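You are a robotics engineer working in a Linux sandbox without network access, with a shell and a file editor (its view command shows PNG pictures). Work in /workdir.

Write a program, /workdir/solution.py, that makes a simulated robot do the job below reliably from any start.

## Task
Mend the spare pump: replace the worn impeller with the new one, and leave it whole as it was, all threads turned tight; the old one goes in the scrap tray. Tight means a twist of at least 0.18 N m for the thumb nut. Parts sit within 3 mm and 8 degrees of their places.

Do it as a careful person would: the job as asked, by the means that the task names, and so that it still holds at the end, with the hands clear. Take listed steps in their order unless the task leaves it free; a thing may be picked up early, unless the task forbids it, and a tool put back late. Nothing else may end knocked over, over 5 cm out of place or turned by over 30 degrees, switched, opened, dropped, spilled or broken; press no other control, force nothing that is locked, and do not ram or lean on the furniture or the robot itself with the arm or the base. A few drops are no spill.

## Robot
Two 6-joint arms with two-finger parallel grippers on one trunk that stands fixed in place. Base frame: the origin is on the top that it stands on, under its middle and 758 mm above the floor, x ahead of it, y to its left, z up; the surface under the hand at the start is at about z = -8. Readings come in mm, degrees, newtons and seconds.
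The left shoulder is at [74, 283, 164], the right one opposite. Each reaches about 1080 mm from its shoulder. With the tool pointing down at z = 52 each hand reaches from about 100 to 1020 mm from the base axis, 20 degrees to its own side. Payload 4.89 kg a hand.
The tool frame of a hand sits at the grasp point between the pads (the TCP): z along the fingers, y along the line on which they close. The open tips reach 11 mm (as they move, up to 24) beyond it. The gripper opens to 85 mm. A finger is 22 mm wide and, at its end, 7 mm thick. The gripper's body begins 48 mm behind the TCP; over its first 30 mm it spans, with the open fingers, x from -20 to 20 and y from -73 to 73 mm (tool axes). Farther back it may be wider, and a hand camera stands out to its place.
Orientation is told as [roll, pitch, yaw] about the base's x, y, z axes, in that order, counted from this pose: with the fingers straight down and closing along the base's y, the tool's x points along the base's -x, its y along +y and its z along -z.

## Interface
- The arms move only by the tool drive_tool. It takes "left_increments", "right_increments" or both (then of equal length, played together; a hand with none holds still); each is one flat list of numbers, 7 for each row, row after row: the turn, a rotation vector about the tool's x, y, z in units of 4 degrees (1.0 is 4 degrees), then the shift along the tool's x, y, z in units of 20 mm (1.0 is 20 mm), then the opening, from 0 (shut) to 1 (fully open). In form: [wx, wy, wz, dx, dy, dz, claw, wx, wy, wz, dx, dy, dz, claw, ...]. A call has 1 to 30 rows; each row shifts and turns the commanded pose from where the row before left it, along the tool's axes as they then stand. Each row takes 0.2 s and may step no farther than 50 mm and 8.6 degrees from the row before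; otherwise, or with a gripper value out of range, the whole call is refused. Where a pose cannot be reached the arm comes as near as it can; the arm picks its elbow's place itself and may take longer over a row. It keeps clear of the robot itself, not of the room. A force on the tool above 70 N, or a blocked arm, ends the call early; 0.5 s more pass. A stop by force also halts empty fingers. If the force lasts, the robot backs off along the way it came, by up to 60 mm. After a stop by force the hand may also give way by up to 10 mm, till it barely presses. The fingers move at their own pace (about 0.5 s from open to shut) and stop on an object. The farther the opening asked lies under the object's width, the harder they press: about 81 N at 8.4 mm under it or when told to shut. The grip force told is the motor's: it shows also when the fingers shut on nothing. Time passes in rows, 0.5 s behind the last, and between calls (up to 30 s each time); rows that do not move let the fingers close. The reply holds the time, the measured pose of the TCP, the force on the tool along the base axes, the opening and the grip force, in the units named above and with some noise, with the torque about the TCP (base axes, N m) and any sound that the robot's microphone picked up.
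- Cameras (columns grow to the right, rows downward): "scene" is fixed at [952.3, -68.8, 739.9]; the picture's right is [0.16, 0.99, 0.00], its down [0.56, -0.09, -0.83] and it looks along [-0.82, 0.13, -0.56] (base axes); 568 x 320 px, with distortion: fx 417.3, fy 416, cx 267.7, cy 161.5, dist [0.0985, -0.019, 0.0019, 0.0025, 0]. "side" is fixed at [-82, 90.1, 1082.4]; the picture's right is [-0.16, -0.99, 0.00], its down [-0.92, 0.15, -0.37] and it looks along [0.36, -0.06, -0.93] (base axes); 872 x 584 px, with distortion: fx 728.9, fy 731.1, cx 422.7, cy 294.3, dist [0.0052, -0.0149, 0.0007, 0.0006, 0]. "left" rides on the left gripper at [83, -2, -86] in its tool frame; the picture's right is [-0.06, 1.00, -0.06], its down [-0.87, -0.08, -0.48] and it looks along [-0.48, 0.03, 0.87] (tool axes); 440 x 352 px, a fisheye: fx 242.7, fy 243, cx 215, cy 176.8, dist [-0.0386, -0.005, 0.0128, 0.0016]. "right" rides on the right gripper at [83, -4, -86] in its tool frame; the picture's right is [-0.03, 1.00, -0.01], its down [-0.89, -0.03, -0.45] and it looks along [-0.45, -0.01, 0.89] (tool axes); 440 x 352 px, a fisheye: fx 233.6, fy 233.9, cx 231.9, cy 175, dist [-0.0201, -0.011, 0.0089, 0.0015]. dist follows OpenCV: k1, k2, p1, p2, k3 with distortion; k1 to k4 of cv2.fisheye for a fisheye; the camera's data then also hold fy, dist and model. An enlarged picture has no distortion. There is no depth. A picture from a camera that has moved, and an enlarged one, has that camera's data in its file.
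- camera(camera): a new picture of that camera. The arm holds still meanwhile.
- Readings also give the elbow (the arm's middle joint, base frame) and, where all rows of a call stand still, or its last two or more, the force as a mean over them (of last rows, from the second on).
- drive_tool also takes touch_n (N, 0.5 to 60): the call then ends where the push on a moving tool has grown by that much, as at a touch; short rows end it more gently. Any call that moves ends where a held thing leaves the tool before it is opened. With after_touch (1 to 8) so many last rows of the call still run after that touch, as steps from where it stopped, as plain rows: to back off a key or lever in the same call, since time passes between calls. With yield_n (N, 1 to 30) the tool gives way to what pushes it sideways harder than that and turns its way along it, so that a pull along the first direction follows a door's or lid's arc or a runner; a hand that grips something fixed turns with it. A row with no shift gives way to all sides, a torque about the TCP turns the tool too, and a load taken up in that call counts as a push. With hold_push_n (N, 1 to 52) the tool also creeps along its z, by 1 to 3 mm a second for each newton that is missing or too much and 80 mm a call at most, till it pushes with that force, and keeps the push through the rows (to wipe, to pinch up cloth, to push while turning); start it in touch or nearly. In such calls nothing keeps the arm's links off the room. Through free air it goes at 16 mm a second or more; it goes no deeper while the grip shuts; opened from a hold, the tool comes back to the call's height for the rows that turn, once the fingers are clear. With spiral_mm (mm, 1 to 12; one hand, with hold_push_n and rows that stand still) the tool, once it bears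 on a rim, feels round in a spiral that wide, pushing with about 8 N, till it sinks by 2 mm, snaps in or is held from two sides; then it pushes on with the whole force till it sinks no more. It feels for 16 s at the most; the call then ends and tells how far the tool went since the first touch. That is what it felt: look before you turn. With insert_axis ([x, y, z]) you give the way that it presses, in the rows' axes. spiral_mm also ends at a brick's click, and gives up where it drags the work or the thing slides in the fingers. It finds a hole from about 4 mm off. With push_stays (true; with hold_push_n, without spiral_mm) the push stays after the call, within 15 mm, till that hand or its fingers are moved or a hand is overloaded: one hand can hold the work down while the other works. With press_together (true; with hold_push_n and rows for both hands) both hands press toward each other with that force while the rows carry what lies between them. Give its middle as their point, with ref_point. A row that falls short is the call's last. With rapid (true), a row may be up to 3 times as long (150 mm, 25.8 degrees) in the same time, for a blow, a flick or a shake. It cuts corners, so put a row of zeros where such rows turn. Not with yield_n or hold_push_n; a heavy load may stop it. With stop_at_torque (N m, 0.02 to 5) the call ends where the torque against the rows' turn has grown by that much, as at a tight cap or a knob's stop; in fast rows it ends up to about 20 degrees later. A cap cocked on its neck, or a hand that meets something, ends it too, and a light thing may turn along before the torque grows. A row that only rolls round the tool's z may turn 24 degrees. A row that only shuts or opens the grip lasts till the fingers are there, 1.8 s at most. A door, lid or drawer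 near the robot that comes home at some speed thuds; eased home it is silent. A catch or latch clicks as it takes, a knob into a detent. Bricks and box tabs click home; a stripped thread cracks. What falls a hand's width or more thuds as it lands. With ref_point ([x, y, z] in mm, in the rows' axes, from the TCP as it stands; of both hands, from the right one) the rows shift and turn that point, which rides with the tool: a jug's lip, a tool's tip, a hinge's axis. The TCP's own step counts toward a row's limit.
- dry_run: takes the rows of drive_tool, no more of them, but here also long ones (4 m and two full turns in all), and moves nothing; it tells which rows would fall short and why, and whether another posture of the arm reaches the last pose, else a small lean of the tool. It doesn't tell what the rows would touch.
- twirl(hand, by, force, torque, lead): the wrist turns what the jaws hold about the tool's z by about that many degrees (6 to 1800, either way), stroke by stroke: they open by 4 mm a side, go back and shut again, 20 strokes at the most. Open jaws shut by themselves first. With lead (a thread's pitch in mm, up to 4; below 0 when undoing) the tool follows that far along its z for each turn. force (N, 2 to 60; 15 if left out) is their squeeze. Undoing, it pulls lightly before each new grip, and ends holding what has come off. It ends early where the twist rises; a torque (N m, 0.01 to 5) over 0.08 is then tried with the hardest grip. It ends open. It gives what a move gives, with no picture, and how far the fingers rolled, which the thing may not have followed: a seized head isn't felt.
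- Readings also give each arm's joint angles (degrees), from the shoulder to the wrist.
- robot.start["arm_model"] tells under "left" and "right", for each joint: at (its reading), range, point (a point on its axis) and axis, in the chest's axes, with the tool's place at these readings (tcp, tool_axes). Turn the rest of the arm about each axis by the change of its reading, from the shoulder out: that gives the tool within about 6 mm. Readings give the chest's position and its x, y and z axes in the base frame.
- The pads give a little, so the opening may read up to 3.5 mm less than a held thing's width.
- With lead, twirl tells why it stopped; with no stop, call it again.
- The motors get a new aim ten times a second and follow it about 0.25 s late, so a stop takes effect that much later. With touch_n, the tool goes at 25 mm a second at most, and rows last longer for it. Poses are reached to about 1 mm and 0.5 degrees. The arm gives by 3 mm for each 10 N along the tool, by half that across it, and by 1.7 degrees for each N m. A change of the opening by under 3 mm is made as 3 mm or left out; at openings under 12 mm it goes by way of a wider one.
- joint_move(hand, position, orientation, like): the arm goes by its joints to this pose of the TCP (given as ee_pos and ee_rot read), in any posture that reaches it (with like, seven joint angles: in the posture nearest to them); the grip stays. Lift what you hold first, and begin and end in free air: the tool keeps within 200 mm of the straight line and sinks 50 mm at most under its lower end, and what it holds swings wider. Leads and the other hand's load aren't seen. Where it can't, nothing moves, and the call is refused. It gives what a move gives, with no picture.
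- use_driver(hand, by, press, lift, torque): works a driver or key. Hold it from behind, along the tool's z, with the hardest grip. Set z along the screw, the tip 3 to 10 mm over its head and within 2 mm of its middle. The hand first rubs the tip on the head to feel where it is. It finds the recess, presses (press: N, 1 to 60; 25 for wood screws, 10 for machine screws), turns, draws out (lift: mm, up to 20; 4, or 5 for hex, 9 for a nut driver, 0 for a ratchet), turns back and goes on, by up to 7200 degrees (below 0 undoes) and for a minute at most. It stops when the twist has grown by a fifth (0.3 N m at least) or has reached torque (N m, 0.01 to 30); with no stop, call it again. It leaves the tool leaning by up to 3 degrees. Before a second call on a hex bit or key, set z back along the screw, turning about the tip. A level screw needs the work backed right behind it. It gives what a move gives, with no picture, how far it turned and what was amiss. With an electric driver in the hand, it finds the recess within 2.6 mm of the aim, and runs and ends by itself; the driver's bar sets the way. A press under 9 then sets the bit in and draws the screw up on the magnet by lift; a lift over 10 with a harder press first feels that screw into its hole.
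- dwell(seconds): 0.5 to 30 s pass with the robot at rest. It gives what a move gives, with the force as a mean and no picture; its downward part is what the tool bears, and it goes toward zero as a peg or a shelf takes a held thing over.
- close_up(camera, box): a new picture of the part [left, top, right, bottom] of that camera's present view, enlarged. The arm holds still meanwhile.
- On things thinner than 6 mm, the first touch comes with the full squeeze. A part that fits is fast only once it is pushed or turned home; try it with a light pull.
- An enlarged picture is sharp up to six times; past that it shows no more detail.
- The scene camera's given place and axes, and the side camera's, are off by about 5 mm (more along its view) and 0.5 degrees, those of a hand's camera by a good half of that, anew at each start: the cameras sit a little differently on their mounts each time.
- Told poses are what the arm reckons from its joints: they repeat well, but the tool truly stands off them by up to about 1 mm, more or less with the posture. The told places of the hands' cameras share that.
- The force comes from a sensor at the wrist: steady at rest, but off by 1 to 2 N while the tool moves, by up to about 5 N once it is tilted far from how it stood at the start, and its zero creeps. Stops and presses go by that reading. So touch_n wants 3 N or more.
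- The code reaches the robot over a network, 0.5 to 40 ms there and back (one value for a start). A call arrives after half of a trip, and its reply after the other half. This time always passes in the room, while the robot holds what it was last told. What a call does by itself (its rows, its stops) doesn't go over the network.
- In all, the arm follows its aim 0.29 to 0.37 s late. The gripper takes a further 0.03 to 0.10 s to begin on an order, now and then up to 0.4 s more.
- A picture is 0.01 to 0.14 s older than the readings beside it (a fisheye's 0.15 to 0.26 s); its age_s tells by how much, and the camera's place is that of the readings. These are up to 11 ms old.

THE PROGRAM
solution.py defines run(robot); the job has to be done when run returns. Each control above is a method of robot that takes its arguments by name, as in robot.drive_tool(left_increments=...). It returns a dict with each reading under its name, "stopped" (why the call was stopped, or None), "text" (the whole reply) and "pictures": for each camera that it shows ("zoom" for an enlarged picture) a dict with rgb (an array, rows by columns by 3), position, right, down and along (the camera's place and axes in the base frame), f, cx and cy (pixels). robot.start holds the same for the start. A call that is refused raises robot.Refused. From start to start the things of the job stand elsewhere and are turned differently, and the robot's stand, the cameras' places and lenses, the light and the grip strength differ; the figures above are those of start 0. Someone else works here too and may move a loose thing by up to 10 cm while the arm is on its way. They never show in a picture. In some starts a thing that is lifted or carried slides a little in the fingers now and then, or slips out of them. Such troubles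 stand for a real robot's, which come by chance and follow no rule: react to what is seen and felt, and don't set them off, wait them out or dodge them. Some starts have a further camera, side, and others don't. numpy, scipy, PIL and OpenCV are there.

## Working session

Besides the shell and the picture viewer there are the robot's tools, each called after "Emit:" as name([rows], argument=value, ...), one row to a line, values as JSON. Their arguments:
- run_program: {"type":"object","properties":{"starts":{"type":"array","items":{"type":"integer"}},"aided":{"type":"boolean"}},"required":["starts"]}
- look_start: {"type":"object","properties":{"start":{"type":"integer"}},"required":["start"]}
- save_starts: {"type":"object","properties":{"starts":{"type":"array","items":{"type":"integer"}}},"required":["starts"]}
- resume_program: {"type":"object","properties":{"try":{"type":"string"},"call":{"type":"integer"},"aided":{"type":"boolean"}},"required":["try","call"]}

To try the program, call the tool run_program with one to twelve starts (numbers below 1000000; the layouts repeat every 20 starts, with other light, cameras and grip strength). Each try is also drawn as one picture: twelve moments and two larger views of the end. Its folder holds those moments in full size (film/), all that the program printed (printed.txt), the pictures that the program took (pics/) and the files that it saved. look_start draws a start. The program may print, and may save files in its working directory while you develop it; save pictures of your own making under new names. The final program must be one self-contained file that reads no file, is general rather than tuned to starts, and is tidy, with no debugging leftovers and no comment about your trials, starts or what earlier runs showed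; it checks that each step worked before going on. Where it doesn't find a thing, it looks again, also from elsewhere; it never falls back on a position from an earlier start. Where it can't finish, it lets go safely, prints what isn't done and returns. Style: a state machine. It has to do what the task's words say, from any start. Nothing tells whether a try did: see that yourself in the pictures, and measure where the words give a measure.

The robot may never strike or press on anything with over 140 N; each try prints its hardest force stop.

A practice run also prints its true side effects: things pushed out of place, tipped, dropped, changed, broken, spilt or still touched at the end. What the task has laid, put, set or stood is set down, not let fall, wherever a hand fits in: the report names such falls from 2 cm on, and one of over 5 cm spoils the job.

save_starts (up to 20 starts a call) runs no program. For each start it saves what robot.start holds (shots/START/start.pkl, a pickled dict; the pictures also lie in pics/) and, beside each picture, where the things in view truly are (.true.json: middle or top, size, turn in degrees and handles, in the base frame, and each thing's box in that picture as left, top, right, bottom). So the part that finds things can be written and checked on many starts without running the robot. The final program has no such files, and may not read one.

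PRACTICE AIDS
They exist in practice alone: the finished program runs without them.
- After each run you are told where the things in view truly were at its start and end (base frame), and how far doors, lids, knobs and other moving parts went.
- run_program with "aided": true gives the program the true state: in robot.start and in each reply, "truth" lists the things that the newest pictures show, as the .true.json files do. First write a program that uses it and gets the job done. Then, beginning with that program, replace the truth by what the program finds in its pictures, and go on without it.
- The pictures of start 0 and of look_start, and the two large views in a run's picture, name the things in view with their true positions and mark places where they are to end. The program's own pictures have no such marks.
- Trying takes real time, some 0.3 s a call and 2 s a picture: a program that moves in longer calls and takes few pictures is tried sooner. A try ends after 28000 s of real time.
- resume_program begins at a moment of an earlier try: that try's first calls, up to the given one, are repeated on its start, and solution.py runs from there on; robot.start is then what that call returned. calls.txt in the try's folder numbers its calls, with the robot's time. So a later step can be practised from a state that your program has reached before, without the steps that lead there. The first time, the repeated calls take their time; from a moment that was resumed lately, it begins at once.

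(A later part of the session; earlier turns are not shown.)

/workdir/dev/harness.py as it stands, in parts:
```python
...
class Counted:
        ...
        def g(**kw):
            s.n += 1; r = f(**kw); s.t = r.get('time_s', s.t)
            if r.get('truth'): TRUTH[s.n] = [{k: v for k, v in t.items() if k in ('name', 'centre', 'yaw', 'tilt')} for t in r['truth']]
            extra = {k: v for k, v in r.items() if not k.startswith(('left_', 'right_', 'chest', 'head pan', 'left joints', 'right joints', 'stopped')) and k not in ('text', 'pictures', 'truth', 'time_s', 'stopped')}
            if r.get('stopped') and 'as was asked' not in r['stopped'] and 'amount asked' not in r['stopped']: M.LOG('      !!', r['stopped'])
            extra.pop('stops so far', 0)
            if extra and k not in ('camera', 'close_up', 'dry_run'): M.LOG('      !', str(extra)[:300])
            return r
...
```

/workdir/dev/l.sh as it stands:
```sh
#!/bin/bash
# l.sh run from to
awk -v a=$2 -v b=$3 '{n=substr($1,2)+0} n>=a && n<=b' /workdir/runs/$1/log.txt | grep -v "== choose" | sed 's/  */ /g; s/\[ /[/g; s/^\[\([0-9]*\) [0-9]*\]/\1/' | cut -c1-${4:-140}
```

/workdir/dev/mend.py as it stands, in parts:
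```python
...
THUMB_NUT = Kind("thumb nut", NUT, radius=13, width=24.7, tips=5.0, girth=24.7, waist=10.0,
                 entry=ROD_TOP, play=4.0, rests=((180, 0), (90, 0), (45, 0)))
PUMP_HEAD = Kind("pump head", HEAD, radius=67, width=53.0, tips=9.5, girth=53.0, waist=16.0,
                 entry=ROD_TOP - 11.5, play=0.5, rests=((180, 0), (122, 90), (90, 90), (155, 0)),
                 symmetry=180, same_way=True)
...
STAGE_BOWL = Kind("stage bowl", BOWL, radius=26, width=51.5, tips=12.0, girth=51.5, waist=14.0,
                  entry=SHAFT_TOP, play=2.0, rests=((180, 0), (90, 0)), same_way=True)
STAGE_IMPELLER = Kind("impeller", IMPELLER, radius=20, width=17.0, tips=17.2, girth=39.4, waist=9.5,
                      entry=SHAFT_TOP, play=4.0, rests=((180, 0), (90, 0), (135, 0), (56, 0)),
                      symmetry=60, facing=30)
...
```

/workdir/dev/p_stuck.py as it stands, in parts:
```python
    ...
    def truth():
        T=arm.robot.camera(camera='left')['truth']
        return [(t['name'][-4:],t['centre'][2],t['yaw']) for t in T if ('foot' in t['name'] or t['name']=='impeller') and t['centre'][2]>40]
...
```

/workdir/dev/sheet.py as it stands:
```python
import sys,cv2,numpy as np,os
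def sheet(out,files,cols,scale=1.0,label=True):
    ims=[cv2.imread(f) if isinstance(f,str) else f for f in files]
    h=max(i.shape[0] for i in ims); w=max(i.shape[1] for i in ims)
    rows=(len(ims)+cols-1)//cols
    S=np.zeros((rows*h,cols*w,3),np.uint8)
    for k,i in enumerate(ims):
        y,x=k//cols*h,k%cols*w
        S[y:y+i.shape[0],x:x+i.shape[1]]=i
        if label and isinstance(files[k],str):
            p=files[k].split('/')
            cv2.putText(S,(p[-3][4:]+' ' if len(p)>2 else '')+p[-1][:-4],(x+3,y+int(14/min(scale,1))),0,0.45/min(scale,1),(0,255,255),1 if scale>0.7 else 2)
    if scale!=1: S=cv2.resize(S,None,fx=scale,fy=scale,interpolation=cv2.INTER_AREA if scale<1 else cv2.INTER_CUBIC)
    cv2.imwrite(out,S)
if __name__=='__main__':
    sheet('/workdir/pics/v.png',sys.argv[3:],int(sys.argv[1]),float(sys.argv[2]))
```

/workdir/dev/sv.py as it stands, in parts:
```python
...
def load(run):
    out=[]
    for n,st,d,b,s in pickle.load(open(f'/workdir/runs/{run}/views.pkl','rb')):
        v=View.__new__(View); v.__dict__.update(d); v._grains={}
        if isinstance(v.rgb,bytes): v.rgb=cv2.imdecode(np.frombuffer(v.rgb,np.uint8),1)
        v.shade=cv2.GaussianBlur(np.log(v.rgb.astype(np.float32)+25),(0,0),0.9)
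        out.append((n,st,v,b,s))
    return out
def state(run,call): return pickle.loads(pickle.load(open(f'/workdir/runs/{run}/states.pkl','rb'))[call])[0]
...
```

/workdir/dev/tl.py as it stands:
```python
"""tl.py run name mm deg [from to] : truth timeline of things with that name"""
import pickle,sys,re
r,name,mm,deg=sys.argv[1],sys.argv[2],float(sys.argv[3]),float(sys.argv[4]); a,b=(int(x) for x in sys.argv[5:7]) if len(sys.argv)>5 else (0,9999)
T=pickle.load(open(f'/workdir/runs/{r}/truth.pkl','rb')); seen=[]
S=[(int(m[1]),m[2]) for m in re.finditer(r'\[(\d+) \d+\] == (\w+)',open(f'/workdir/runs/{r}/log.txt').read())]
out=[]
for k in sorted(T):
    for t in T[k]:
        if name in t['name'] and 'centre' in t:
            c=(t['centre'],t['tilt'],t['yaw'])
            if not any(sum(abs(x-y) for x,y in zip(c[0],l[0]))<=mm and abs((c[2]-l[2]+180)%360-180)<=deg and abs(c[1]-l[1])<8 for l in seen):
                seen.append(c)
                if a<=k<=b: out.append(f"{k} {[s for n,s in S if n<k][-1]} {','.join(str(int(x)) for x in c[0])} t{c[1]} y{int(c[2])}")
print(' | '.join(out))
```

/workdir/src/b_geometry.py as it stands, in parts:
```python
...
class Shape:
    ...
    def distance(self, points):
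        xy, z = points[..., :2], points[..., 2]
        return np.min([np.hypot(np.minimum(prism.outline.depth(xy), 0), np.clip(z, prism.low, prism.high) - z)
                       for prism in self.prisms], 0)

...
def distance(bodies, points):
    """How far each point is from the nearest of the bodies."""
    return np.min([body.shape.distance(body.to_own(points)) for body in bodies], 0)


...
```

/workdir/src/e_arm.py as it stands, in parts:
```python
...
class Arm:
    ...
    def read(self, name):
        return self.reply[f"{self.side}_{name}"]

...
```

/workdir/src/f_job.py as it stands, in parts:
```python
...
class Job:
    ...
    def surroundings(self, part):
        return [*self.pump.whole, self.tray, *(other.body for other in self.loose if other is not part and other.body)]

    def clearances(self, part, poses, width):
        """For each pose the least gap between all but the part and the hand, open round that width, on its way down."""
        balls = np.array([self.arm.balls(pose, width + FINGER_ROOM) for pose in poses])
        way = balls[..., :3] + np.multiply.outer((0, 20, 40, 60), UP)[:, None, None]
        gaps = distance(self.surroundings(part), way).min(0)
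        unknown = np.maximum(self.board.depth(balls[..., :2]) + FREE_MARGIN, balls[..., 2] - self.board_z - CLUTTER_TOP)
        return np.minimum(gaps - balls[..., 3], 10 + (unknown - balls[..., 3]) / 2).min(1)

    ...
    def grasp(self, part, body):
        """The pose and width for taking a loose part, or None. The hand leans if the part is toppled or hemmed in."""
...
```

Emit:
run_program(starts=[100,101,102,103,104,105,106,107,108,109,110,111], aided=true)

```text
start 100: the program ran to its end; ended at 1007 s after 426 calls; force stops 0; side effects: none; picture: runs/035_start100/film.png
truly, at the start (base frame, mm): spare pump foot middle [226.0, 86.0, 68.0], turned -146.0 degrees; impeller middle [204.0, -75.0, 13.0], turned 151.0 degrees; stage bowl middle [226.0, 86.0, 62.0], turned -146.0 degrees; stage bowl middle [226.0, 86.0, 91.0], turned -146.0 degrees; pump head middle [226.0, 86.0, 125.0], turned -146.0 degrees; thumb nut middle [265.0, 112.0, 135.0], turned 136.0 degrees; thumb nut middle [187.0, 60.0, 133.0], turned -44.0 degrees; scrap top [119.0, -225.0, 4.0], turned 80.0 degrees; spare pump leaflet middle [429.0, -286.0, 118.0], turned -107.0 degrees; grey primer tin middle [577.0, 124.0, 63.0], turned -66.0 degrees
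truly, at the end (base frame, mm): spare pump foot middle [226.0, 86.0, 68.0], turned -146.0 degrees; impeller middle [226.0, 86.0, 59.0], turned -141.0 degrees; stage bowl middle [226.0, 86.0, 62.0], turned -146.0 degrees; stage bowl middle [226.0, 87.0, 91.0], turned -146.0 degrees; pump head middle [226.0, 87.0, 125.0], turned -147.0 degrees; thumb nut middle [264.0, 112.0, 132.0], turned 28.0 degrees; thumb nut middle [187.0, 60.0, 132.0], turned -123.0 degrees; scrap top [119.0, -226.0, 4.0], turned 80.0 degrees; pump parts board middle [240.0, 60.0, -4.0], turned -106.0 degrees
END ok 426

start 101: the program ran to its end; ended at 1492 s after 627 calls; force stops 0; side effects: none; picture: runs/035_start101/film.png
truly, at the start (base frame, mm): spare pump foot middle [225.0, 33.0, 74.0], turned -84.0 degrees; impeller middle [237.0, 151.0, 19.0], turned -26.0 degrees; stage bowl middle [225.0, 33.0, 68.0], turned -84.0 degrees; stage bowl middle [225.0, 33.0, 97.0], turned -84.0 degrees; pump head middle [225.0, 32.0, 132.0], turned -84.0 degrees; thumb nut middle [219.0, 82.0, 141.0], turned -102.0 degrees; thumb nut middle [230.0, -17.0, 138.0], turned -84.0 degrees; scrap top [207.0, -237.0, 9.0], turned -8.0 degrees; spare pump leaflet middle [494.0, -213.0, 124.0], turned -92.0 degrees; sprats tin middle [510.0, 117.0, 47.0], turned -155.0 degrees
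truly, at the end (base frame, mm): spare pump foot middle [226.0, 32.0, 74.0], turned -84.0 degrees; impeller middle [225.0, 32.0, 65.0], turned -19.0 degrees; stage bowl middle [225.0, 33.0, 68.0], turned -85.0 degrees; stage bowl middle [226.0, 32.0, 97.0], turned -84.0 degrees; pump head middle [225.0, 33.0, 131.0], turned -84.0 degrees; thumb nut middle [260.0, -77.0, 14.0], turned 31.0 degrees; thumb nut middle [231.0, -17.0, 139.0], turned -127.0 degrees; worn impeller middle [208.0, -237.0, 22.0], turned -96.0 degrees; scrap top [207.0, -237.0, 9.0], turned -8.0 degrees; pump parts board middle [257.0, 73.0, 1.0], turned -92.0 degrees; sprats tin middle [510.0, 117.0, 47.0], turned -155.0 degrees; spare pump leaflet middle [494.0, -213.0, 124.0], turned -92.0 degrees
fetch: the fingers did not close on the impeller
fit_on: the left hand did not get to [233. -50. 220.]: stopped in row 4 (left hand): the held thing left the tool; the commanded pose is now the measured one
start_thread: the left hand did not get to [225.  33. 220.]: stopped in row 10 (left hand): the held thing left the tool; the commanded pose is now the measured one
fetch: the fingers met something on their way to the thumb nut
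fetch: the fingers met something on their way to the thumb nut
fetch: the fingers met something on their way to the thumb nut
fetch: the fingers met something on their way to the thumb nut
fetch: the fingers met something on their way to the thumb nut
fetch: the fingers met something on their way to the thumb nut
fetch: the fingers met something on their way to the thumb nut
fetch: the fingers met something on their way to the thumb nut
fetch: the fingers met something on their way to the thumb nut
fetch: the fingers met something on their way to the thumb nut
Not done: the pump is not whole; the thumb nuts are not tight
END ok 627

start 102: the program ran to its end; ended at 1030 s after 445 calls; force stops 0; side effects: none; picture: runs/035_start102/film.png
truly, at the start (base frame, mm): spare pump foot middle [308.0, -80.0, 65.0], turned -85.0 degrees; impeller middle [290.0, 90.0, 13.0], turned 51.0 degrees; stage bowl middle [308.0, -80.0, 60.0], turned -85.0 degrees; stage bowl middle [308.0, -80.0, 86.0], turned -85.0 degrees; pump head middle [308.0, -80.0, 119.0], turned -85.0 degrees; thumb nut middle [303.0, -32.0, 128.0], turned -159.0 degrees; thumb nut middle [312.0, -128.0, 128.0], turned 89.0 degrees; scrap top [232.0, -271.0, 4.0], turned 85.0 degrees; spare pump leaflet middle [539.0, -194.0, 121.0], turned -92.0 degrees; pump parts board middle [290.0, 33.0, -4.0], turned -91.0 degrees; preserve jar middle [601.0, 363.0, 106.0], turned -36.0 degrees
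truly, at the end (base frame, mm): spare pump foot middle [310.0, -80.0, 65.0], turned -85.0 degrees; impeller middle [310.0, -81.0, 56.0], turned -21.0 degrees; stage bowl middle [310.0, -81.0, 60.0], turned -94.0 degrees; stage bowl middle [309.0, -81.0, 86.0], turned -95.0 degrees; pump head middle [309.0, -80.0, 119.0], turned -85.0 degrees; thumb nut middle [305.0, -33.0, 126.0], turned 8.0 degrees; thumb nut middle [314.0, -128.0, 126.0], turned -48.0 degrees; worn impeller middle [234.0, -273.0, 17.0], turned -95.0 degrees; scrap top [234.0, -272.0, 4.0], turned 85.0 degrees; pump parts board middle [292.0, 33.0, -4.0], turned -91.0 degrees
END ok 445

start 103: the program ran to its end; ended at 1143 s after 502 calls; force stops 1, the hardest at 70 N; side effects: none; picture: runs/035_start103/film.png
truly, at the start (base frame, mm): spare pump foot middle [240.0, 15.0, 62.0], turned -80.0 degrees; impeller middle [307.0, 235.0, 13.0], turned -66.0 degrees; stage bowl middle [240.0, 15.0, 57.0], turned -80.0 degrees; stage bowl middle [240.0, 15.0, 82.0], turned -80.0 degrees; pump head middle [240.0, 14.0, 114.0], turned -80.0 degrees; thumb nut middle [232.0, 60.0, 121.0], turned 19.0 degrees; thumb nut middle [248.0, -30.0, 120.0], turned -80.0 degrees; scrap top [189.0, -234.0, 4.0], turned -100.0 degrees; spare pump leaflet middle [487.0, -199.0, 115.0], turned -92.0 degrees; pump parts board middle [264.0, 67.0, -3.0], turned -94.0 degrees; preserve jar middle [562.0, 510.0, 102.0], turned 5.0 degrees
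truly, at the end (base frame, mm): spare pump foot middle [240.0, 16.0, 62.0], turned -80.0 degrees; impeller middle [240.0, 16.0, 54.0], turned -79.0 degrees; stage bowl middle [240.0, 16.0, 57.0], turned -79.0 degrees; stage bowl middle [239.0, 16.0, 82.0], turned -79.0 degrees; pump head middle [239.0, 16.0, 113.0], turned -81.0 degrees; thumb nut middle [232.0, 61.0, 120.0], turned 21.0 degrees; thumb nut middle [248.0, -29.0, 120.0], turned -45.0 degrees; worn impeller middle [190.0, -234.0, 17.0], turned -97.0 degrees; scrap top [189.0, -234.0, 4.0], turned -100.0 degrees; pump parts board middle [264.0, 68.0, -3.0], turned -94.0 degrees; spare pump leaflet middle [487.0, -199.0, 115.0], turned -92.0 degrees
unscrew: a thumb nut does not come off
lift_off: the pump head slipped out of the fingers
END ok 502

start 104: the program ran to its end; ended at 1067 s after 453 calls; force stops 0; side effects: none; picture: runs/035_start104/film.png
truly, at the start (base frame, mm): spare pump foot middle [343.0, 52.0, 68.0], turned -101.0 degrees; impeller middle [272.0, 275.0, 19.0], turned -86.0 degrees; stage bowl middle [343.0, 52.0, 62.0], turned -101.0 degrees; stage bowl middle [343.0, 52.0, 88.0], turned -101.0 degrees; pump head middle [343.0, 52.0, 118.0], turned -101.0 degrees; thumb nut middle [352.0, 98.0, 126.0], turned -177.0 degrees; thumb nut middle [334.0, 7.0, 125.0], turned -101.0 degrees; scrap top [276.0, -163.0, 11.0], turned -179.0 degrees; spare pump leaflet middle [565.0, -152.0, 124.0], turned -97.0 degrees; scrap tray middle [276.0, -163.0, 19.0], turned -179.0 degrees
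truly, at the end (base frame, mm): spare pump foot middle [343.0, 51.0, 68.0], turned -100.0 degrees; impeller middle [343.0, 51.0, 59.0], turned -102.0 degrees; stage bowl middle [343.0, 51.0, 62.0], turned -102.0 degrees; stage bowl middle [343.0, 50.0, 88.0], turned -100.0 degrees; pump head middle [343.0, 51.0, 118.0], turned -100.0 degrees; thumb nut middle [351.0, 97.0, 125.0], turned 82.0 degrees; thumb nut middle [335.0, 6.0, 125.0], turned 159.0 degrees; worn impeller middle [277.0, -165.0, 23.0], turned -88.0 degrees; scrap top [277.0, -164.0, 11.0], turned -180.0 degrees; scrap tray middle [277.0, -164.0, 19.0], turned -180.0 degrees; pump parts board middle [326.0, 140.0, 3.0], turned -91.0 degrees
END ok 453

start 105: the program ran to its end; ended at 832 s after 360 calls; force stops 0; side effects: none; picture: runs/035_start105/film.png
truly, at the start (base frame, mm): spare pump foot middle [352.0, 74.0, 63.0], turned -72.0 degrees; stage bowl middle [351.0, 74.0, 58.0], turned -72.0 degrees; impeller middle [345.0, -113.0, 13.0], turned -58.0 degrees; stage bowl middle [351.0, 74.0, 84.0], turned -72.0 degrees; pump head middle [352.0, 73.0, 116.0], turned -72.0 degrees; thumb nut middle [337.0, 119.0, 124.0], turned 74.0 degrees; thumb nut middle [366.0, 29.0, 122.0], turned -72.0 degrees; scrap top [255.0, -72.0, 4.0], turned -141.0 degrees; spare pump leaflet middle [607.0, -220.0, 119.0], turned -80.0 degrees; sprats tin middle [567.0, 266.0, 42.0], turned -77.0 degrees; pump parts board middle [314.0, -7.0, -4.0], turned -81.0 degrees; scrap tray middle [255.0, -72.0, 13.0], turned -141.0 degrees
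truly, at the end (base frame, mm): spare pump foot middle [353.0, 74.0, 63.0], turned -73.0 degrees; stage bowl middle [352.0, 73.0, 58.0], turned -75.0 degrees; impeller middle [352.0, 73.0, 80.0], turned -75.0 degrees; stage bowl middle [352.0, 73.0, 84.0], turned -76.0 degrees; pump head middle [352.0, 73.0, 115.0], turned -74.0 degrees; thumb nut middle [339.0, 119.0, 122.0], turned -146.0 degrees; thumb nut middle [366.0, 28.0, 122.0], turned 68.0 degrees; worn impeller middle [256.0, -72.0, 16.0], turned -84.0 degrees; scrap top [256.0, -72.0, 4.0], turned -141.0 degrees; scrap tray middle [256.0, -72.0, 13.0], turned -141.0 degrees; pump parts board middle [314.0, -8.0, -4.0], turned -81.0 degrees
END ok 360

start 106: the program ran to its end; ended at 947 s after 394 calls; force stops 0; side effects: none; picture: runs/035_start106/film.png
truly, at the start (base frame, mm): spare pump foot middle [338.0, -107.0, 63.0], turned -91.0 degrees; stage bowl middle [337.0, -107.0, 58.0], turned -91.0 degrees; impeller middle [324.0, 16.0, 14.0], turned 22.0 degrees; stage bowl middle [337.0, -107.0, 83.0], turned -91.0 degrees; pump head middle [337.0, -107.0, 114.0], turned -91.0 degrees; thumb nut middle [338.0, -60.0, 122.0], turned 169.0 degrees; thumb nut middle [337.0, -154.0, 121.0], turned -91.0 degrees; scrap top [238.0, -366.0, 5.0], turned 76.0 degrees; putty carton middle [550.0, 30.0, 88.0], turned 12.0 degrees; spare pump leaflet middle [525.0, -296.0, 118.0], turned -95.0 degrees; scrap tray middle [238.0, -366.0, 13.0], turned 76.0 degrees; pump parts board middle [295.0, -73.0, -2.0], turned -94.0 degrees
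truly, at the end (base frame, mm): spare pump foot middle [338.0, -107.0, 63.0], turned -91.0 degrees; stage bowl middle [338.0, -108.0, 58.0], turned -92.0 degrees; impeller middle [337.0, -107.0, 80.0], turned -29.0 degrees; stage bowl middle [337.0, -108.0, 83.0], turned -91.0 degrees; pump head middle [337.0, -108.0, 114.0], turned -91.0 degrees; thumb nut middle [338.0, -61.0, 121.0], turned -77.0 degrees; thumb nut middle [337.0, -154.0, 121.0], turned 29.0 degrees; scrap top [238.0, -366.0, 5.0], turned 76.0 degrees; putty carton middle [550.0, 30.0, 88.0], turned 12.0 degrees; pump parts board middle [296.0, -73.0, -2.0], turned -94.0 degrees
END ok 394

start 107: the program ran to its end; ended at 1071 s after 442 calls; force stops 0; side effects: none; picture: runs/035_start107/film.png
truly, at the start (base frame, mm): spare pump foot middle [276.0, -142.0, 68.0], turned -95.0 degrees; impeller middle [273.0, 144.0, 17.0], turned -77.0 degrees; stage bowl middle [275.0, -142.0, 62.0], turned -95.0 degrees; stage bowl middle [275.0, -142.0, 89.0], turned -95.0 degrees; pump head middle [275.0, -142.0, 121.0], turned -95.0 degrees; thumb nut middle [279.0, -92.0, 129.0], turned -83.0 degrees; thumb nut middle [271.0, -192.0, 127.0], turned -95.0 degrees; scrap top [203.0, -313.0, 8.0], turned -175.0 degrees; spare pump leaflet middle [512.0, -241.0, 124.0], turned -97.0 degrees; pump parts board middle [260.0, -21.0, 0.0], turned -93.0 degrees
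truly, at the end (base frame, mm): spare pump foot middle [276.0, -143.0, 68.0], turned -95.0 degrees; impeller middle [275.0, -143.0, 59.0], turned -97.0 degrees; stage bowl middle [275.0, -143.0, 62.0], turned -98.0 degrees; stage bowl middle [275.0, -143.0, 89.0], turned -104.0 degrees; pump head middle [275.0, -143.0, 121.0], turned -96.0 degrees; thumb nut middle [280.0, -93.0, 128.0], turned 88.0 degrees; thumb nut middle [271.0, -193.0, 128.0], turned -150.0 degrees; worn impeller middle [202.0, -313.0, 20.0], turned -99.0 degrees; scrap top [204.0, -314.0, 8.0], turned -175.0 degrees; pump parts board middle [261.0, -22.0, 0.0], turned -93.0 degrees
END ok 442

start 108: the program ran to its end; ended at 381 s after 140 calls; force stops 0; side effects: none; picture: runs/035_start108/film.png
truly, at the start (base frame, mm): spare pump foot middle [347.0, 30.0, 67.0], turned -111.0 degrees; impeller middle [222.0, 211.0, 14.0], turned 19.0 degrees; stage bowl middle [346.0, 30.0, 61.0], turned -111.0 degrees; stage bowl middle [346.0, 30.0, 89.0], turned -111.0 degrees; pump head middle [346.0, 30.0, 122.0], turned -111.0 degrees; thumb nut middle [364.0, 76.0, 129.0], turned -111.0 degrees; thumb nut middle [329.0, -16.0, 129.0], turned -111.0 degrees; scrap top [330.0, -297.0, 5.0], turned -170.0 degrees; preserve jar middle [587.0, 298.0, 50.0], turned 22.0 degrees; spare pump leaflet middle [582.0, -169.0, 121.0], turned -84.0 degrees; starch bottle middle [493.0, 497.0, 109.0], turned -92.0 degrees; pump parts board middle [313.0, 12.0, -3.0], turned -80.0 degrees; scrap tray middle [330.0, -297.0, 14.0], turned -170.0 degrees
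truly, at the end (base frame, mm): spare pump foot middle [292.0, -48.0, 67.0], turned 39.0 degrees; impeller middle [222.0, 211.0, 14.0], turned 19.0 degrees; stage bowl middle [293.0, -49.0, 61.0], turned 40.0 degrees; stage bowl middle [293.0, -49.0, 88.0], turned 40.0 degrees; pump head middle [293.0, -49.0, 121.0], turned 39.0 degrees; thumb nut middle [257.0, 109.0, 9.0], turned -131.0 degrees; thumb nut middle [438.0, -301.0, 9.0], turned 73.0 degrees; scrap top [330.0, -297.0, 5.0], turned -170.0 degrees; pump parts board middle [313.0, 12.0, -3.0], turned -80.0 degrees
row's line, as far along as the tool got
set_aside: the hand was stopped on its way down: stopped in row 9 (left hand): the force on the tool changed by as much as was asked; the commanded pose now lies on the row's line, as far along as the tool got
set_aside: the hand was stopped on its way down: stopped in row 9 (left hand): the force on the tool changed by as much as was asked; the commanded pose now lies on the row's line, as far along as the tool got
set_aside: the hand was stopped on its way down: stopped in row 9 (left hand): the force on the tool changed by as much as was asked; the commanded pose now lies on the row's line, as far along as the tool got
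set_aside: the hand was stopped on its way down: stopped in row 9 (left hand): the force on the tool changed by as much as was asked; the commanded pose now lies on the row's line, as far along as the tool got
set_aside: the hand was stopped on its way down: stopped in row 9 (left hand): the force on the tool changed by as much as was asked; the commanded pose now lies on the row's line, as far along as the tool got
set_aside: the hand was stopped on its way down: stopped in row 9 (left hand): the force on the tool changed by as much as was asked; the commanded pose now lies on the row's line, as far along as the tool got
set_aside: the hand was stopped on its way down: stopped in row 9 (left hand): the force on the tool changed by as much as was asked; the commanded pose now lies on the row's line, as far along as the tool got
set_aside: the hand was stopped on its way down: stopped in row 9 (left hand): the force on the tool changed by as much as was asked; the commanded pose now lies on the row's line, as far along as the tool got
set_aside: the hand was stopped on its way down: stopped in row 9 (left hand): the force on the tool changed by as much as was asked; the commanded pose now lies on the row's line, as far along as the tool got
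set_aside: the hand was stopped on its way down: stopped in row 9 (left hand): the force on the tool changed by as much as was asked; the commanded pose now lies on the row's line, as far along as the tool got
set_aside: the hand was stopped on its way down: stopped in row 9 (left hand): the force on the tool changed by as much as was asked; the commanded pose now lies on the row's line, as far along as the tool got
Not done: the worn impeller is not in the scrap tray; the new impeller is not fitted; the pump is not whole; the thumb nuts are not tight
END ok 140

start 109: the program ran to its end; ended at 1048 s after 442 calls; force stops 0; side effects: none; picture: runs/035_start109/film.png
truly, at the start (base frame, mm): spare pump foot middle [319.0, -28.0, 73.0], turned -78.0 degrees; impeller middle [252.0, 221.0, 19.0], turned -84.0 degrees; stage bowl middle [319.0, -28.0, 67.0], turned -78.0 degrees; stage bowl middle [319.0, -28.0, 95.0], turned -78.0 degrees; pump head middle [319.0, -28.0, 128.0], turned -78.0 degrees; thumb nut middle [308.0, 20.0, 135.0], turned -78.0 degrees; thumb nut middle [329.0, -77.0, 135.0], turned -78.0 degrees; scrap top [288.0, -260.0, 10.0], turned 94.0 degrees; spare pump leaflet middle [618.0, -239.0, 127.0], turned -85.0 degrees; scrap tray middle [288.0, -260.0, 19.0], turned 94.0 degrees; pump parts board middle [318.0, 49.0, 2.0], turned -86.0 degrees
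truly, at the end (base frame, mm): spare pump foot middle [319.0, -29.0, 73.0], turned -78.0 degrees; impeller middle [319.0, -29.0, 64.0], turned -137.0 degrees; stage bowl middle [319.0, -29.0, 67.0], turned -80.0 degrees; stage bowl middle [318.0, -29.0, 94.0], turned -77.0 degrees; pump head middle [318.0, -29.0, 128.0], turned -78.0 degrees; thumb nut middle [308.0, 20.0, 135.0], turned 169.0 degrees; thumb nut middle [329.0, -78.0, 135.0], turned -75.0 degrees; worn impeller middle [289.0, -262.0, 23.0], turned -91.0 degrees; scrap top [288.0, -261.0, 10.0], turned 94.0 degrees; pump parts board middle [318.0, 48.0, 2.0], turned -86.0 degrees
END ok 442

start 110: the program ran to its end; ended at 1089 s after 465 calls; force stops 0; side effects: none; picture: runs/035_start110/film.png
truly, at the start (base frame, mm): spare pump foot middle [211.0, -24.0, 68.0], turned -145.0 degrees; impeller middle [186.0, 141.0, 15.0], turned -89.0 degrees; stage bowl middle [210.0, -23.0, 62.0], turned -145.0 degrees; stage bowl middle [210.0, -23.0, 90.0], turned -145.0 degrees; pump head middle [210.0, -23.0, 123.0], turned -145.0 degrees; thumb nut middle [248.0, 3.0, 131.0], turned 158.0 degrees; thumb nut middle [173.0, -50.0, 132.0], turned -127.0 degrees; scrap top [149.0, -280.0, 5.0], turned 87.0 degrees; spare pump leaflet middle [434.0, -240.0, 117.0], turned -91.0 degrees; light bulb box middle [516.0, 235.0, 40.0], turned -169.0 degrees
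truly, at the end (base frame, mm): spare pump foot middle [211.0, -25.0, 68.0], turned -145.0 degrees; impeller middle [211.0, -24.0, 59.0], turned -142.0 degrees; stage bowl middle [211.0, -25.0, 62.0], turned -146.0 degrees; stage bowl middle [211.0, -25.0, 90.0], turned -155.0 degrees; pump head middle [212.0, -25.0, 123.0], turned -145.0 degrees; thumb nut middle [249.0, 3.0, 130.0], turned 18.0 degrees; thumb nut middle [174.0, -51.0, 130.0], turned -102.0 degrees; worn impeller middle [150.0, -282.0, 19.0], turned -102.0 degrees; scrap top [150.0, -282.0, 5.0], turned 87.0 degrees; pump parts board middle [214.0, -2.0, -3.0], turned -93.0 degrees; spare pump leaflet middle [434.0, -240.0, 117.0], turned -91.0 degrees
set_aside: the left hand did not get to [280. 197. 217.]: stopped in row 4 (left hand): the held thing left the tool; the commanded pose is now the measured one
END ok 465

start 111: the program ran to its end; ended at 1071 s after 454 calls; force stops 0; side effects: none; picture: runs/035_start111/film.png
truly, at the start (base frame, mm): spare pump foot middle [275.0, -21.0, 69.0], turned -65.0 degrees; impeller middle [315.0, 230.0, 18.0], turned 157.0 degrees; stage bowl middle [275.0, -21.0, 63.0], turned -65.0 degrees; stage bowl middle [275.0, -21.0, 89.0], turned -65.0 degrees; pump head middle [275.0, -21.0, 121.0], turned -65.0 degrees; thumb nut middle [255.0, 22.0, 129.0], turned 178.0 degrees; thumb nut middle [295.0, -64.0, 130.0], turned -111.0 degrees; scrap top [182.0, -237.0, 9.0], turned 81.0 degrees; putty carton middle [538.0, 186.0, 92.0], turned 7.0 degrees; starch bottle middle [494.0, 50.0, 111.0], turned -50.0 degrees; spare pump leaflet middle [489.0, -270.0, 123.0], turned -101.0 degrees; preserve jar middle [585.0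, 487.0, 108.0], turned -43.0 degrees; pump parts board middle [260.0, 55.0, 2.0], turned -97.0 degrees
truly, at the end (base frame, mm): spare pump foot middle [276.0, -20.0, 69.0], turned -65.0 degrees; impeller middle [275.0, -20.0, 60.0], turned -179.0 degrees; stage bowl middle [275.0, -20.0, 63.0], turned -64.0 degrees; stage bowl middle [276.0, -19.0, 89.0], turned -68.0 degrees; pump head middle [275.0, -19.0, 121.0], turned -66.0 degrees; thumb nut middle [255.0, 23.0, 128.0], turned 15.0 degrees; thumb nut middle [295.0, -64.0, 128.0], turned 154.0 degrees; worn impeller middle [183.0, -238.0, 22.0], turned -98.0 degrees; scrap top [183.0, -237.0, 9.0], turned 81.0 degrees; starch bottle middle [494.0, 50.0, 111.0], turned -50.0 degrees; pump parts board middle [261.0, 54.0, 2.0], turned -97.0 degrees; putty carton middle [538.0, 186.0, 92.0], turned 7.0 degrees
END ok 454
```

```bash
cd /workdir && bash dev/l.sh 035_start108 50 108 150; python3 dev/tl.py 035_start108 "pump foot" 3 3; python3 dev/tl.py 035_start108 "thumb nut" 30 200 | cut -c1-600; for r in 100 106; do python3 dev/tl.py 035_start$r worn 30 30 | tail -c 120; done
```

```text
51 off 9.80 None
51 == set_aside thumb nut
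54 in hand 0.87 [-0.98 0.22 -0.16] 0.28 0.00 slid 0.89 [-0.92 0.27 -0.32] 0.49 w -0.19
56 put [256.69 110.63 1.39] 0.12 0.45 [-36.2 -0.2 -0.3]
57 == unscrew thumb nut
59 pump 6 0.91 [0.09 0.25 -0.13] -0.04
63 grip [0.24 -0.1 0.17] [0.56 1.09 1.53] -0.19 69.00
66 wring -0.02 0.30 0.83 [-0.4 6. 13.4] 149.90
84 off 9.67 None
84 == set_aside thumb nut
85 !! row 1: the held thing left the tool
85 TROUBLE the left hand did not get to [286. -89. 216.]: row 1: the held thing left the tool
85 == recover thumb nut
87 == find_lost thumb nut
89 pump 5 0.84 [-0.15 -0.26 -0.09] -0.45
89 on pump 0.91 [-0.49 0.57 -0.08] 0.00
89 == unscrew thumb nut
91 pump 6 0.90 [0.32 0.17 -0.52] -0.27
95 grip [0.14 -0.1 0.03] [0.47 0.63 1.01] -0.19 68.70
98 wring -0.87 -0.10 0.82 [-0.4 2. 10.7] 158.70
102 off 10.73 None
102 == set_aside thumb nut
104 TROUBLE the hand was stopped on its way down: row 9: touch
104 == recover thumb nut
105 == set_aside thumb nut
107 TROUBLE the hand was stopped on its way down: row 9: touch
107 == recover thumb nut
108 == set_aside thumb nut
1 clear_way 347,30,67 t0 y-111 | 100 unscrew 292,-48,67 t0 y39
1 clear_way 364,76,129 t0 y-111 | 1 clear_way 329,-16,129 t0 y-111 | 52 set_aside 257,109,193 t0 y-131 | 53 set_aside 258,110,63 t0 y-131 | 55 set_aside 257,110,19 t0 y-131 | 103 set_aside 287,-89,195 t1 y-101 | 104 set_aside 287,-90,129 t0 y-101 | 139 give_up 438,-301,9 t180 y73
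226,86,125 t0 y-146 | 162 discard 118,-230,186 t1 y77 | 165 discard 119,-227,71 t0 y77 | 167 discard 119,-226,28 t1 y76
-108,117 t0 y-90 | 130 discard 238,-362,187 t0 y-98 | 133 discard 239,-367,73 t0 y-98 | 135 discard 239,-366,28 t0 y-98
```

View /workdir/runs/035_start108/film.png

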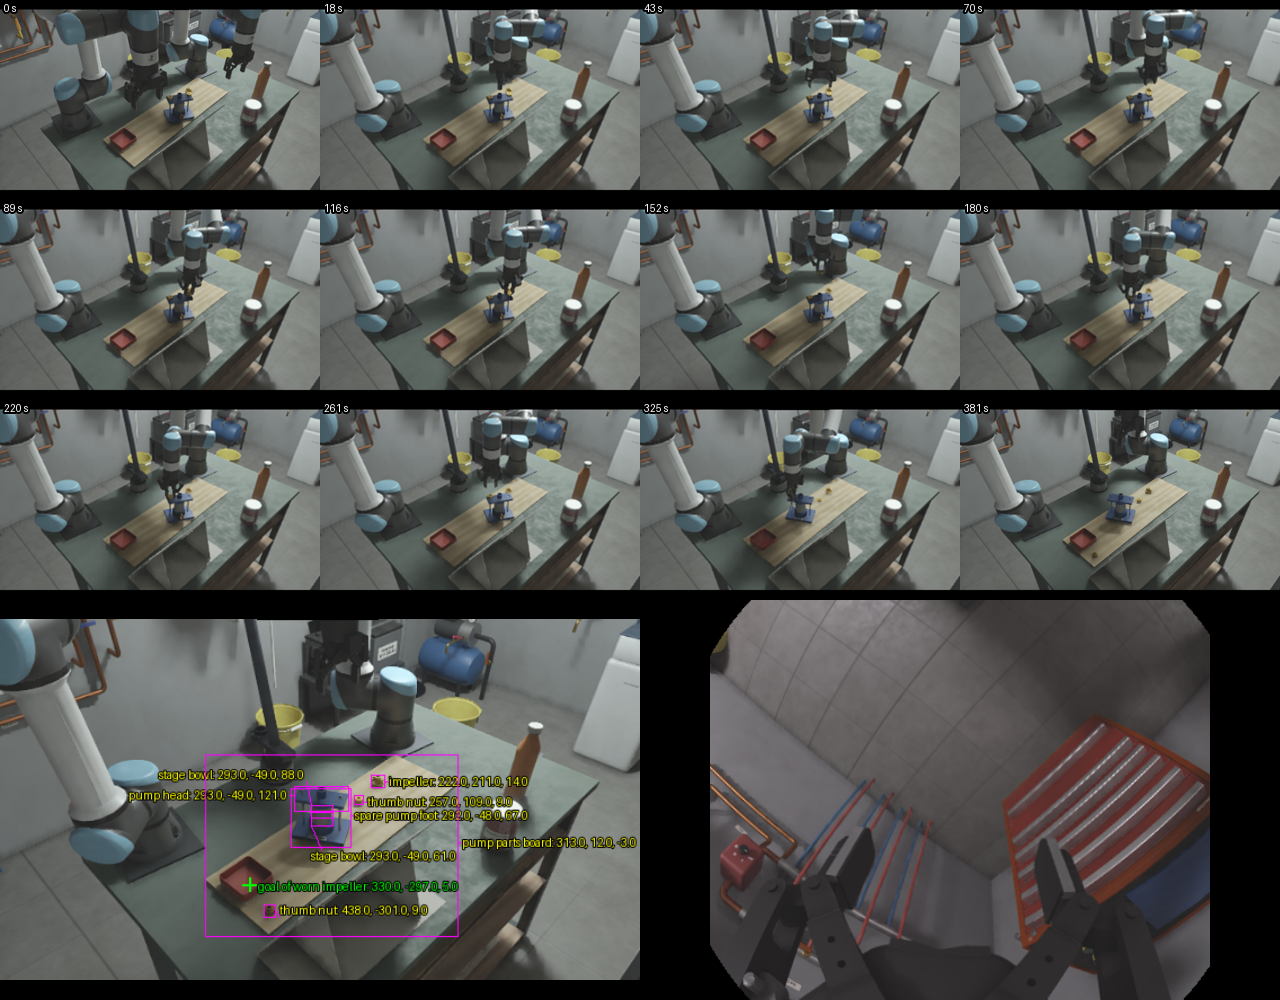

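```bash
cd /workdir && python3 - <<'E'
import pickle
T=pickle.load(open('runs/035_start108/truth.pkl','rb'))
for n in list(range(76,104)):
    if n in T: print(n,[(t['name'][:5],[round(x,1) for x in t['centre']],round(t['yaw']),round(t.get('tilt',0),1)) for t in T[n] if t['name'] in('thumb nut','spare pump foot') and t['centre'][1]<60])
E
bash dev/l.sh 035_start103 25 135 130 | grep -v "pump [0-9]\|in hand"
```

```text
76 [('spare', [347.0, 30.0, 67.0], -111, 0), ('thumb', [329.0, -16.0, 135.0], 117, 0)]
77 [('spare', [347.0, 29.0, 67.0], -111, 0), ('thumb', [329.0, -16.0, 135.0], 117, 0)]
78 [('spare', [347.0, 29.0, 67.0], -111, 0), ('thumb', [329.0, -16.0, 136.0], 91, 0)]
79 [('spare', [347.0, 29.0, 67.0], -111, 0), ('thumb', [329.0, -16.0, 136.0], 91, 0)]
80 [('spare', [347.0, 29.0, 67.0], -111, 0), ('thumb', [329.0, -16.0, 137.0], 64, 0)]
81 [('spare', [347.0, 29.0, 67.0], -111, 0), ('thumb', [329.0, -16.0, 137.0], 64, 0)]
82 [('spare', [347.0, 29.0, 67.0], -111, 0), ('thumb', [329.0, -16.0, 141.0], 38, 0)]
83 [('spare', [347.0, 29.0, 67.0], -111, 0), ('thumb', [329.0, -16.0, 141.0], 38, 0)]
84 [('spare', [347.0, 29.0, 67.0], -111, 0), ('thumb', [329.0, -16.0, 137.0], 39, 0)]
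85 [('spare', [347.0, 29.0, 67.0], -111, 0), ('thumb', [329.0, -16.0, 137.0], 39, 0)]
86 [('spare', [347.0, 29.0, 67.0], -111, 0), ('thumb', [329.0, -16.0, 137.0], 39, 0)]
87 [('spare', [347.0, 29.0, 67.0], -111, 0), ('thumb', [329.0, -16.0, 137.0], 39, 0)]
88 [('spare', [347.0, 29.0, 67.0], -111, 0), ('thumb', [329.0, -16.0, 137.0], 39, 0)]
89 [('spare', [347.0, 29.0, 67.0], -111, 0), ('thumb', [329.0, -16.0, 137.0], 39, 0)]
90 [('spare', [347.0, 29.0, 67.0], -111, 0), ('thumb', [329.0, -16.0, 137.0], 39, 0)]
91 [('spare', [347.0, 29.0, 67.0], -111, 0), ('thumb', [329.0, -16.0, 137.0], 39, 0)]
92 [('spare', [347.0, 29.0, 67.0], -111, 0), ('thumb', [329.0, -16.0, 137.0], 39, 0)]
93 [('spare', [347.0, 29.0, 67.0], -111, 0), ('thumb', [329.0, -16.0, 137.0], 39, 0)]
94 [('spare', [347.0, 29.0, 67.0], -111, 0), ('thumb', [329.0, -16.0, 137.0], 39, 0)]
95 [('spare', [347.0, 29.0, 67.0], -111, 0), ('thumb', [329.0, -16.0, 137.0], 39, 0)]
96 [('spare', [347.0, 29.0, 67.0], -111, 0), ('thumb', [329.0, -16.0, 137.0], 39, 0)]
97 [('spare', [347.0, 29.0, 67.0], -111, 0), ('thumb', [329.0, -16.0, 137.0], 41, 0)]
98 [('spare', [347.0, 29.0, 67.0], -111, 0), ('thumb', [329.0, -16.0, 137.0], 41, 0)]
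99 [('spare', [347.0, 29.0, 67.0], -111, 0), ('thumb', [329.0, -16.0, 137.0], 41, 0)]
100 [('spare', [292.0, -48.0, 67.0], 39, 0), ('thumb', [329.0, -16.0, 141.0], -13, 0)]
101 [('spare', [292.0, -48.0, 67.0], 39, 0), ('thumb', [329.0, -16.0, 141.0], -13, 0)]
102 [('spare', [292.0, -48.0, 67.0], 39, 0), ('thumb', [329.0, -16.0, 157.0], -13, 0)]
103 [('spare', [292.0, -48.0, 67.0], 39, 0), ('thumb', [287.0, -89.0, 195.0], -101, 1)]
30 grip [-0.47 0.21 -0.25] [-0.08 -0.13 0.44] -0.12 86.90
33 wring -0.02 0.00 0.76 [-2.2 2.8 14.1] 142.80
45 off 8.21 None
45 == set_aside thumb nut
50 put [280.72 -105.58 1.29] 1.31 0.09 [81.8 0. 0. ]
51 == unscrew thumb nut
57 grip [0.27 -0.26 0.24] [-0.73 -1.92 0.5 ] -0.42 86.50
60 wring -0.01 0.40 0.77 [-1.8 1.3 10.2] 141.10
68 off 3.50 row 3: touch
68 TROUBLE a thumb nut does not come off
68 == recover thumb nut
70 == unscrew thumb nut
76 grip [-0.33 -0.16 -0.14] [-0.3 -2.04 0.67] -0.12 86.30
79 wring -0.02 -0.30 0.78 [-1.9 -1.9 13. ] 144.20
89 off 8.14 None
89 == set_aside thumb nut
94 put [260.67 144.41 1.29] 0.15 0.27 [-60.9 -0.1 0. ]
95 == lift_off pump head
101 grip [0.41 -0.18 -0.08] [0.62 -0.52 0.28] 0.51 86.00
102 !! row 23: the held thing left the tool
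102 TROUBLE the pump head slipped out of the fingers
102 == recover pump head
104 == find_lost pump head
110 == lift_off pump head
116 grip [0.08 -0.31 0.72] [0.87 -0.31 0.33] 0.51 85.80
117 == set_aside pump head
122 put [330.5 345.14 1.29] -0.30 0.41 [13.2 -0.1 -0.1]
123 == lift_off stage bowl
129 grip [-0.29 -0.05 1.13] [0.15 -0.45 1.95] -0.05 86.80
131 == set_aside stage bowl
```

```bash
cd /workdir && grep -n "!!\|TROUBLE" runs/035_start103/log.txt | cut -c1-200; grep -n "!  *{" runs/035_start103/log.txt | cut -c1-200 | head; grep -h STOPPED runs/03[5]*/log.txt runs/029*/log.txt | cut -c1-80 | head -20; cat runs/035_start103/printed.txt | head; sed -n 66,70p runs/035_start103/calls.txt; grep -v "s drive_tool$\|s close_up$\|s camera$" runs/035_start103/calls.txt | head
```

```text
25:[68 185] TROUBLE a thumb nut does not come off
41:[102 274]       !! row 23: the held thing left the tool
42:[102 274] TROUBLE the pump head slipped out of the fingers
145:[277 693]       !! row 1: the force on the tool passed its limit at 70 N (the readings are from after the stop)
unscrew: a thumb nut does not come off
lift_off: the pump head slipped out of the fingers
END ok 502
66 182.7 s drive_tool
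67 183.8 s drive_tool
68 184.9 s drive_tool
69 186.0 s drive_tool
70 189.7 s drive_tool
```

```bash
cd /workdir && grep -n "TROUBLE" runs/035_start101/log.txt | cut -c1-100 | head -5; n=$(grep "TROUBLE" runs/035_start101/log.txt | sed -n 3p | sed 's/^\[\([0-9]*\).*/\1/'); bash dev/l.sh 035_start101 $n $((n+50)) 130 | grep -v "pump [0-9]\|in hand\|== rec\|== find\|on pump\|askew";  python3 dev/tl.py 035_start101 "thumb nut" 3 20 $n 700 | cut -c1-500
```

```text
86:[184 480] TROUBLE the fingers did not close on the impeller
142:[272 682] TROUBLE the left hand did not get to [233. -50. 220.]: row 4: the held thing left the 
187:[363 894] TROUBLE the left hand did not get to [225.  33. 220.]: row 10: the held thing left the
203:[386 941] TROUBLE the fingers met something on their way to the thumb nut
219:[410 996] TROUBLE the fingers met something on their way to the thumb nut
363 !! row 10: the held thing left the tool
363 ! {'heard': 'thud'}
363 TROUBLE the left hand did not get to [225. 33. 220.]: row 10: the held thing left the tool
369 recognise 0.35 [246.08 26.01 167.46] 6.16 93.43 []
371 recognise 0.40 [230.81 -18.35 155.14] -17.17 1.98 []
373 recognise 0.30 [227.23 13.42 142.65] 18.00 90.49 []
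375 recognise 0.26 [224.37 41.47 142.58] 36.91 90.01 []
377 search [250.58 -49.04 14.01] [[429, -336], [437, -224], [260, -76], [321, -285], [435, -87], [405, -85], [463, -73], [265, -28
378 recognise 0.88 [260.28 -76.55 14.01] -17.15 0.00 []
381 recognise 0.85 [260.45 -76.97 13.95] -17.15 0.00 []
381 == fetch thumb nut
384 recognise 0.83 [260.18 -76.97 13.92] -17.15 0.00 []
386 TROUBLE the fingers met something on their way to the thumb nut
393 recognise 0.37 [222.63 26.11 166.27] 17.29 44.83 []
395 recognise 0.38 [236.56 -17. 159.3 ] -176.13 44.11 []
397 recognise 0.28 [228. 14.13 142.59] 22.91 90.15 []
399 recognise 0.23 [225.48 41.35 141.41] -131.89 44.37 []
401 search [260.18 -76.97 13.92] [[431, -347], [436, -222], [261, -72], [442, -84], [405, -86], [293, -284], [457, -70], [350, -28
402 recognise 0.86 [260.3 -76.69 14.01] -17.15 0.00 []
405 recognise 0.83 [259.97 -77.05 13.85] -17.15 0.00 []
405 == fetch thumb nut
408 recognise 0.84 [260.13 -76.95 13.92] -17.15 0.00 []
410 TROUBLE the fingers met something on their way to the thumb nut
363 start_thread 260,-77,14 t0 y31
```

```bash
cd /workdir && bash dev/l.sh 035_start103 266 284 150; bash dev/l.sh 035_start101 356 363 150; cat > /tmp/t5.py <<'E'
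import sys,time; sys.path.insert(0,'/workdir/dev')
from sv import *
for c in (381,386):
    job=state('035_start101',c); K={k.name:k for k in (THUMB_NUT,PUMP_HEAD,STAGE_BOWL,STAGE_IMPELLER)}
    for p in [*job.parts,job.spare,*job.loose]: p.kind=K[p.kind.name]
    b=job.part.body; g=job.grasp(job.part,b); print(b.middle,g,job.clearances(job.part,[g[0]],24.7),job.arm.tcp,job.arm.angles,job.arm.force,job.arm.read('torque'),job.arm.read('joint angles'),job.arm.width,job.arm.reply['stopped'],job.foot.yaw)
    balls=job.arm.balls((job.arm.tcp,*job.arm.angles),job.arm.width); print(np.c_[balls,distance(job.surroundings(job.part),balls[:,:3])-balls[:,3]].round().astype(int).tolist())
E
python3 /tmp/t5.py; python3 dev/sv.py 3 400 035_start101 377 384; ls runs/035_start101/film
```

```text
268 grip [0. -0.23 0.73] [-0.29 -1.16 0.35] -0.05 86.90
268 == fit_on stage bowl
270 pump 3 0.77 [0.5 -0.31 -0.14] 0.28
273 in hand 0.91 [-0.2 -0.22 0.23] 0.20 0.00 slid 0.90 [-0.26 -0.18 0.35] 0.31 w -0.05
276 lowered row 24: touch 0.37 [-0.1 -1.4 0.7] [0.16, 0.03, 0.01]
277 !! row 1: the force on the tool passed its limit at 70 N (the readings are from after the stop)
277 pressed -0.03 [-0.7 -0.7 -0.5] [0.15, 0.03, 0.02]
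279 == fetch pump head
282 recognise 0.94 [330.52 344.85 22.15] -166.83 0.00 []
356 slack 0.50
356 == fetch thumb nut
359 recognise 0.90 [265.99 -96.99 14.07] 38.65 0.00 []
362 grip [0.21 1.09 0.1 ] [-0.59 -0.15 1.38] 0.12 48.10
362 == start_thread thumb nut
363 !! row 10: the held thing left the tool
363 ! {'heard': 'thud'}
363 TROUBLE the left hand did not get to [225. 33. 220.]: row 10: the held thing left the tool
363 == recover thumb nut
[260.45 -76.97  13.95] ((array([260.45, -76.97,  34.08]), np.float64(87.84559748145563), 0.0), np.float64(25.478183721231513)) [5.81] [260.3 -77.   83.6] [87.9 -0.1  0. ] [-0.1  0.1  0.4] [-0.02, 0.02, 0.01] [53.6, 15.7, 0.0, 113.4, 129.0, 90.1, 141.5] 51.2 None 96.31938931831587
[[289, -72, 67, 6, 53], [232, -70, 67, 6, 42], [289, -84, 67, 6, 61], [232, -82, 67, 6, 54], [287, -78, 80, 11, 53], [234, -76, 80, 11, 43], [293, -78, 94, 15, 43], [228, -76, 94, 15, 35], [302, -79, 119, 24, 30], [219, -76, 119, 24, 18], [309, -79, 148, 24, 33], [212, -75, 148, 24, 20], [260, -77, 174, 42, 17], [260, -77, 219, 42, 44], [258, -127, 189, 25, 81], [257, -160, 175, 30, 102]]
[260.18 -76.97  13.92] ((array([260.18, -76.97,  34.06]), np.float64(87.84559748155863), 0.0), np.float64(25.478183721231513)) [5.78] [260.2 -77.5  43.2] [87.9 -0.4  0.1] [ 0.  -1.4  2.4] [0.26, 0.05, 0.03] [53.7, 19.9, 0.0, 115.3, 134.8, 90.2, 141.6] 39.0 stopped in row 10 (left hand): the force on the tool changed by as much as was asked; the commanded pose now lies on the row's line, as far along as the tool got 96.31938931831587
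[[283, -72, 25, 6, 32], [238, -71, 25, 6, 26], [282, -84, 25, 6, 44], [237, -83, 25, 6, 38], [281, -78, 38, 11, 36], [240, -77, 38, 11, 31], [287, -79, 53, 15, 40], [234, -77, 53, 15, 34], [296, -79, 78, 24, 43], [225, -76, 78, 24, 31], [308, -80, 107, 24, 33], [212, -76, 107, 24, 20], [260, -78, 133, 42, 7], [260, -78, 178, 42, 20], [259, -128, 148, 25, 73], [257, -161, 135, 30, 77]]
00_0s.png
01_36s.png
02_98s.png
03_154s.png
04_222s.png
05_354s.png
06_495s.png
07_757s.png
08_886s.png
09_1047s.png
10_1291s.png
11_1492s.png
```

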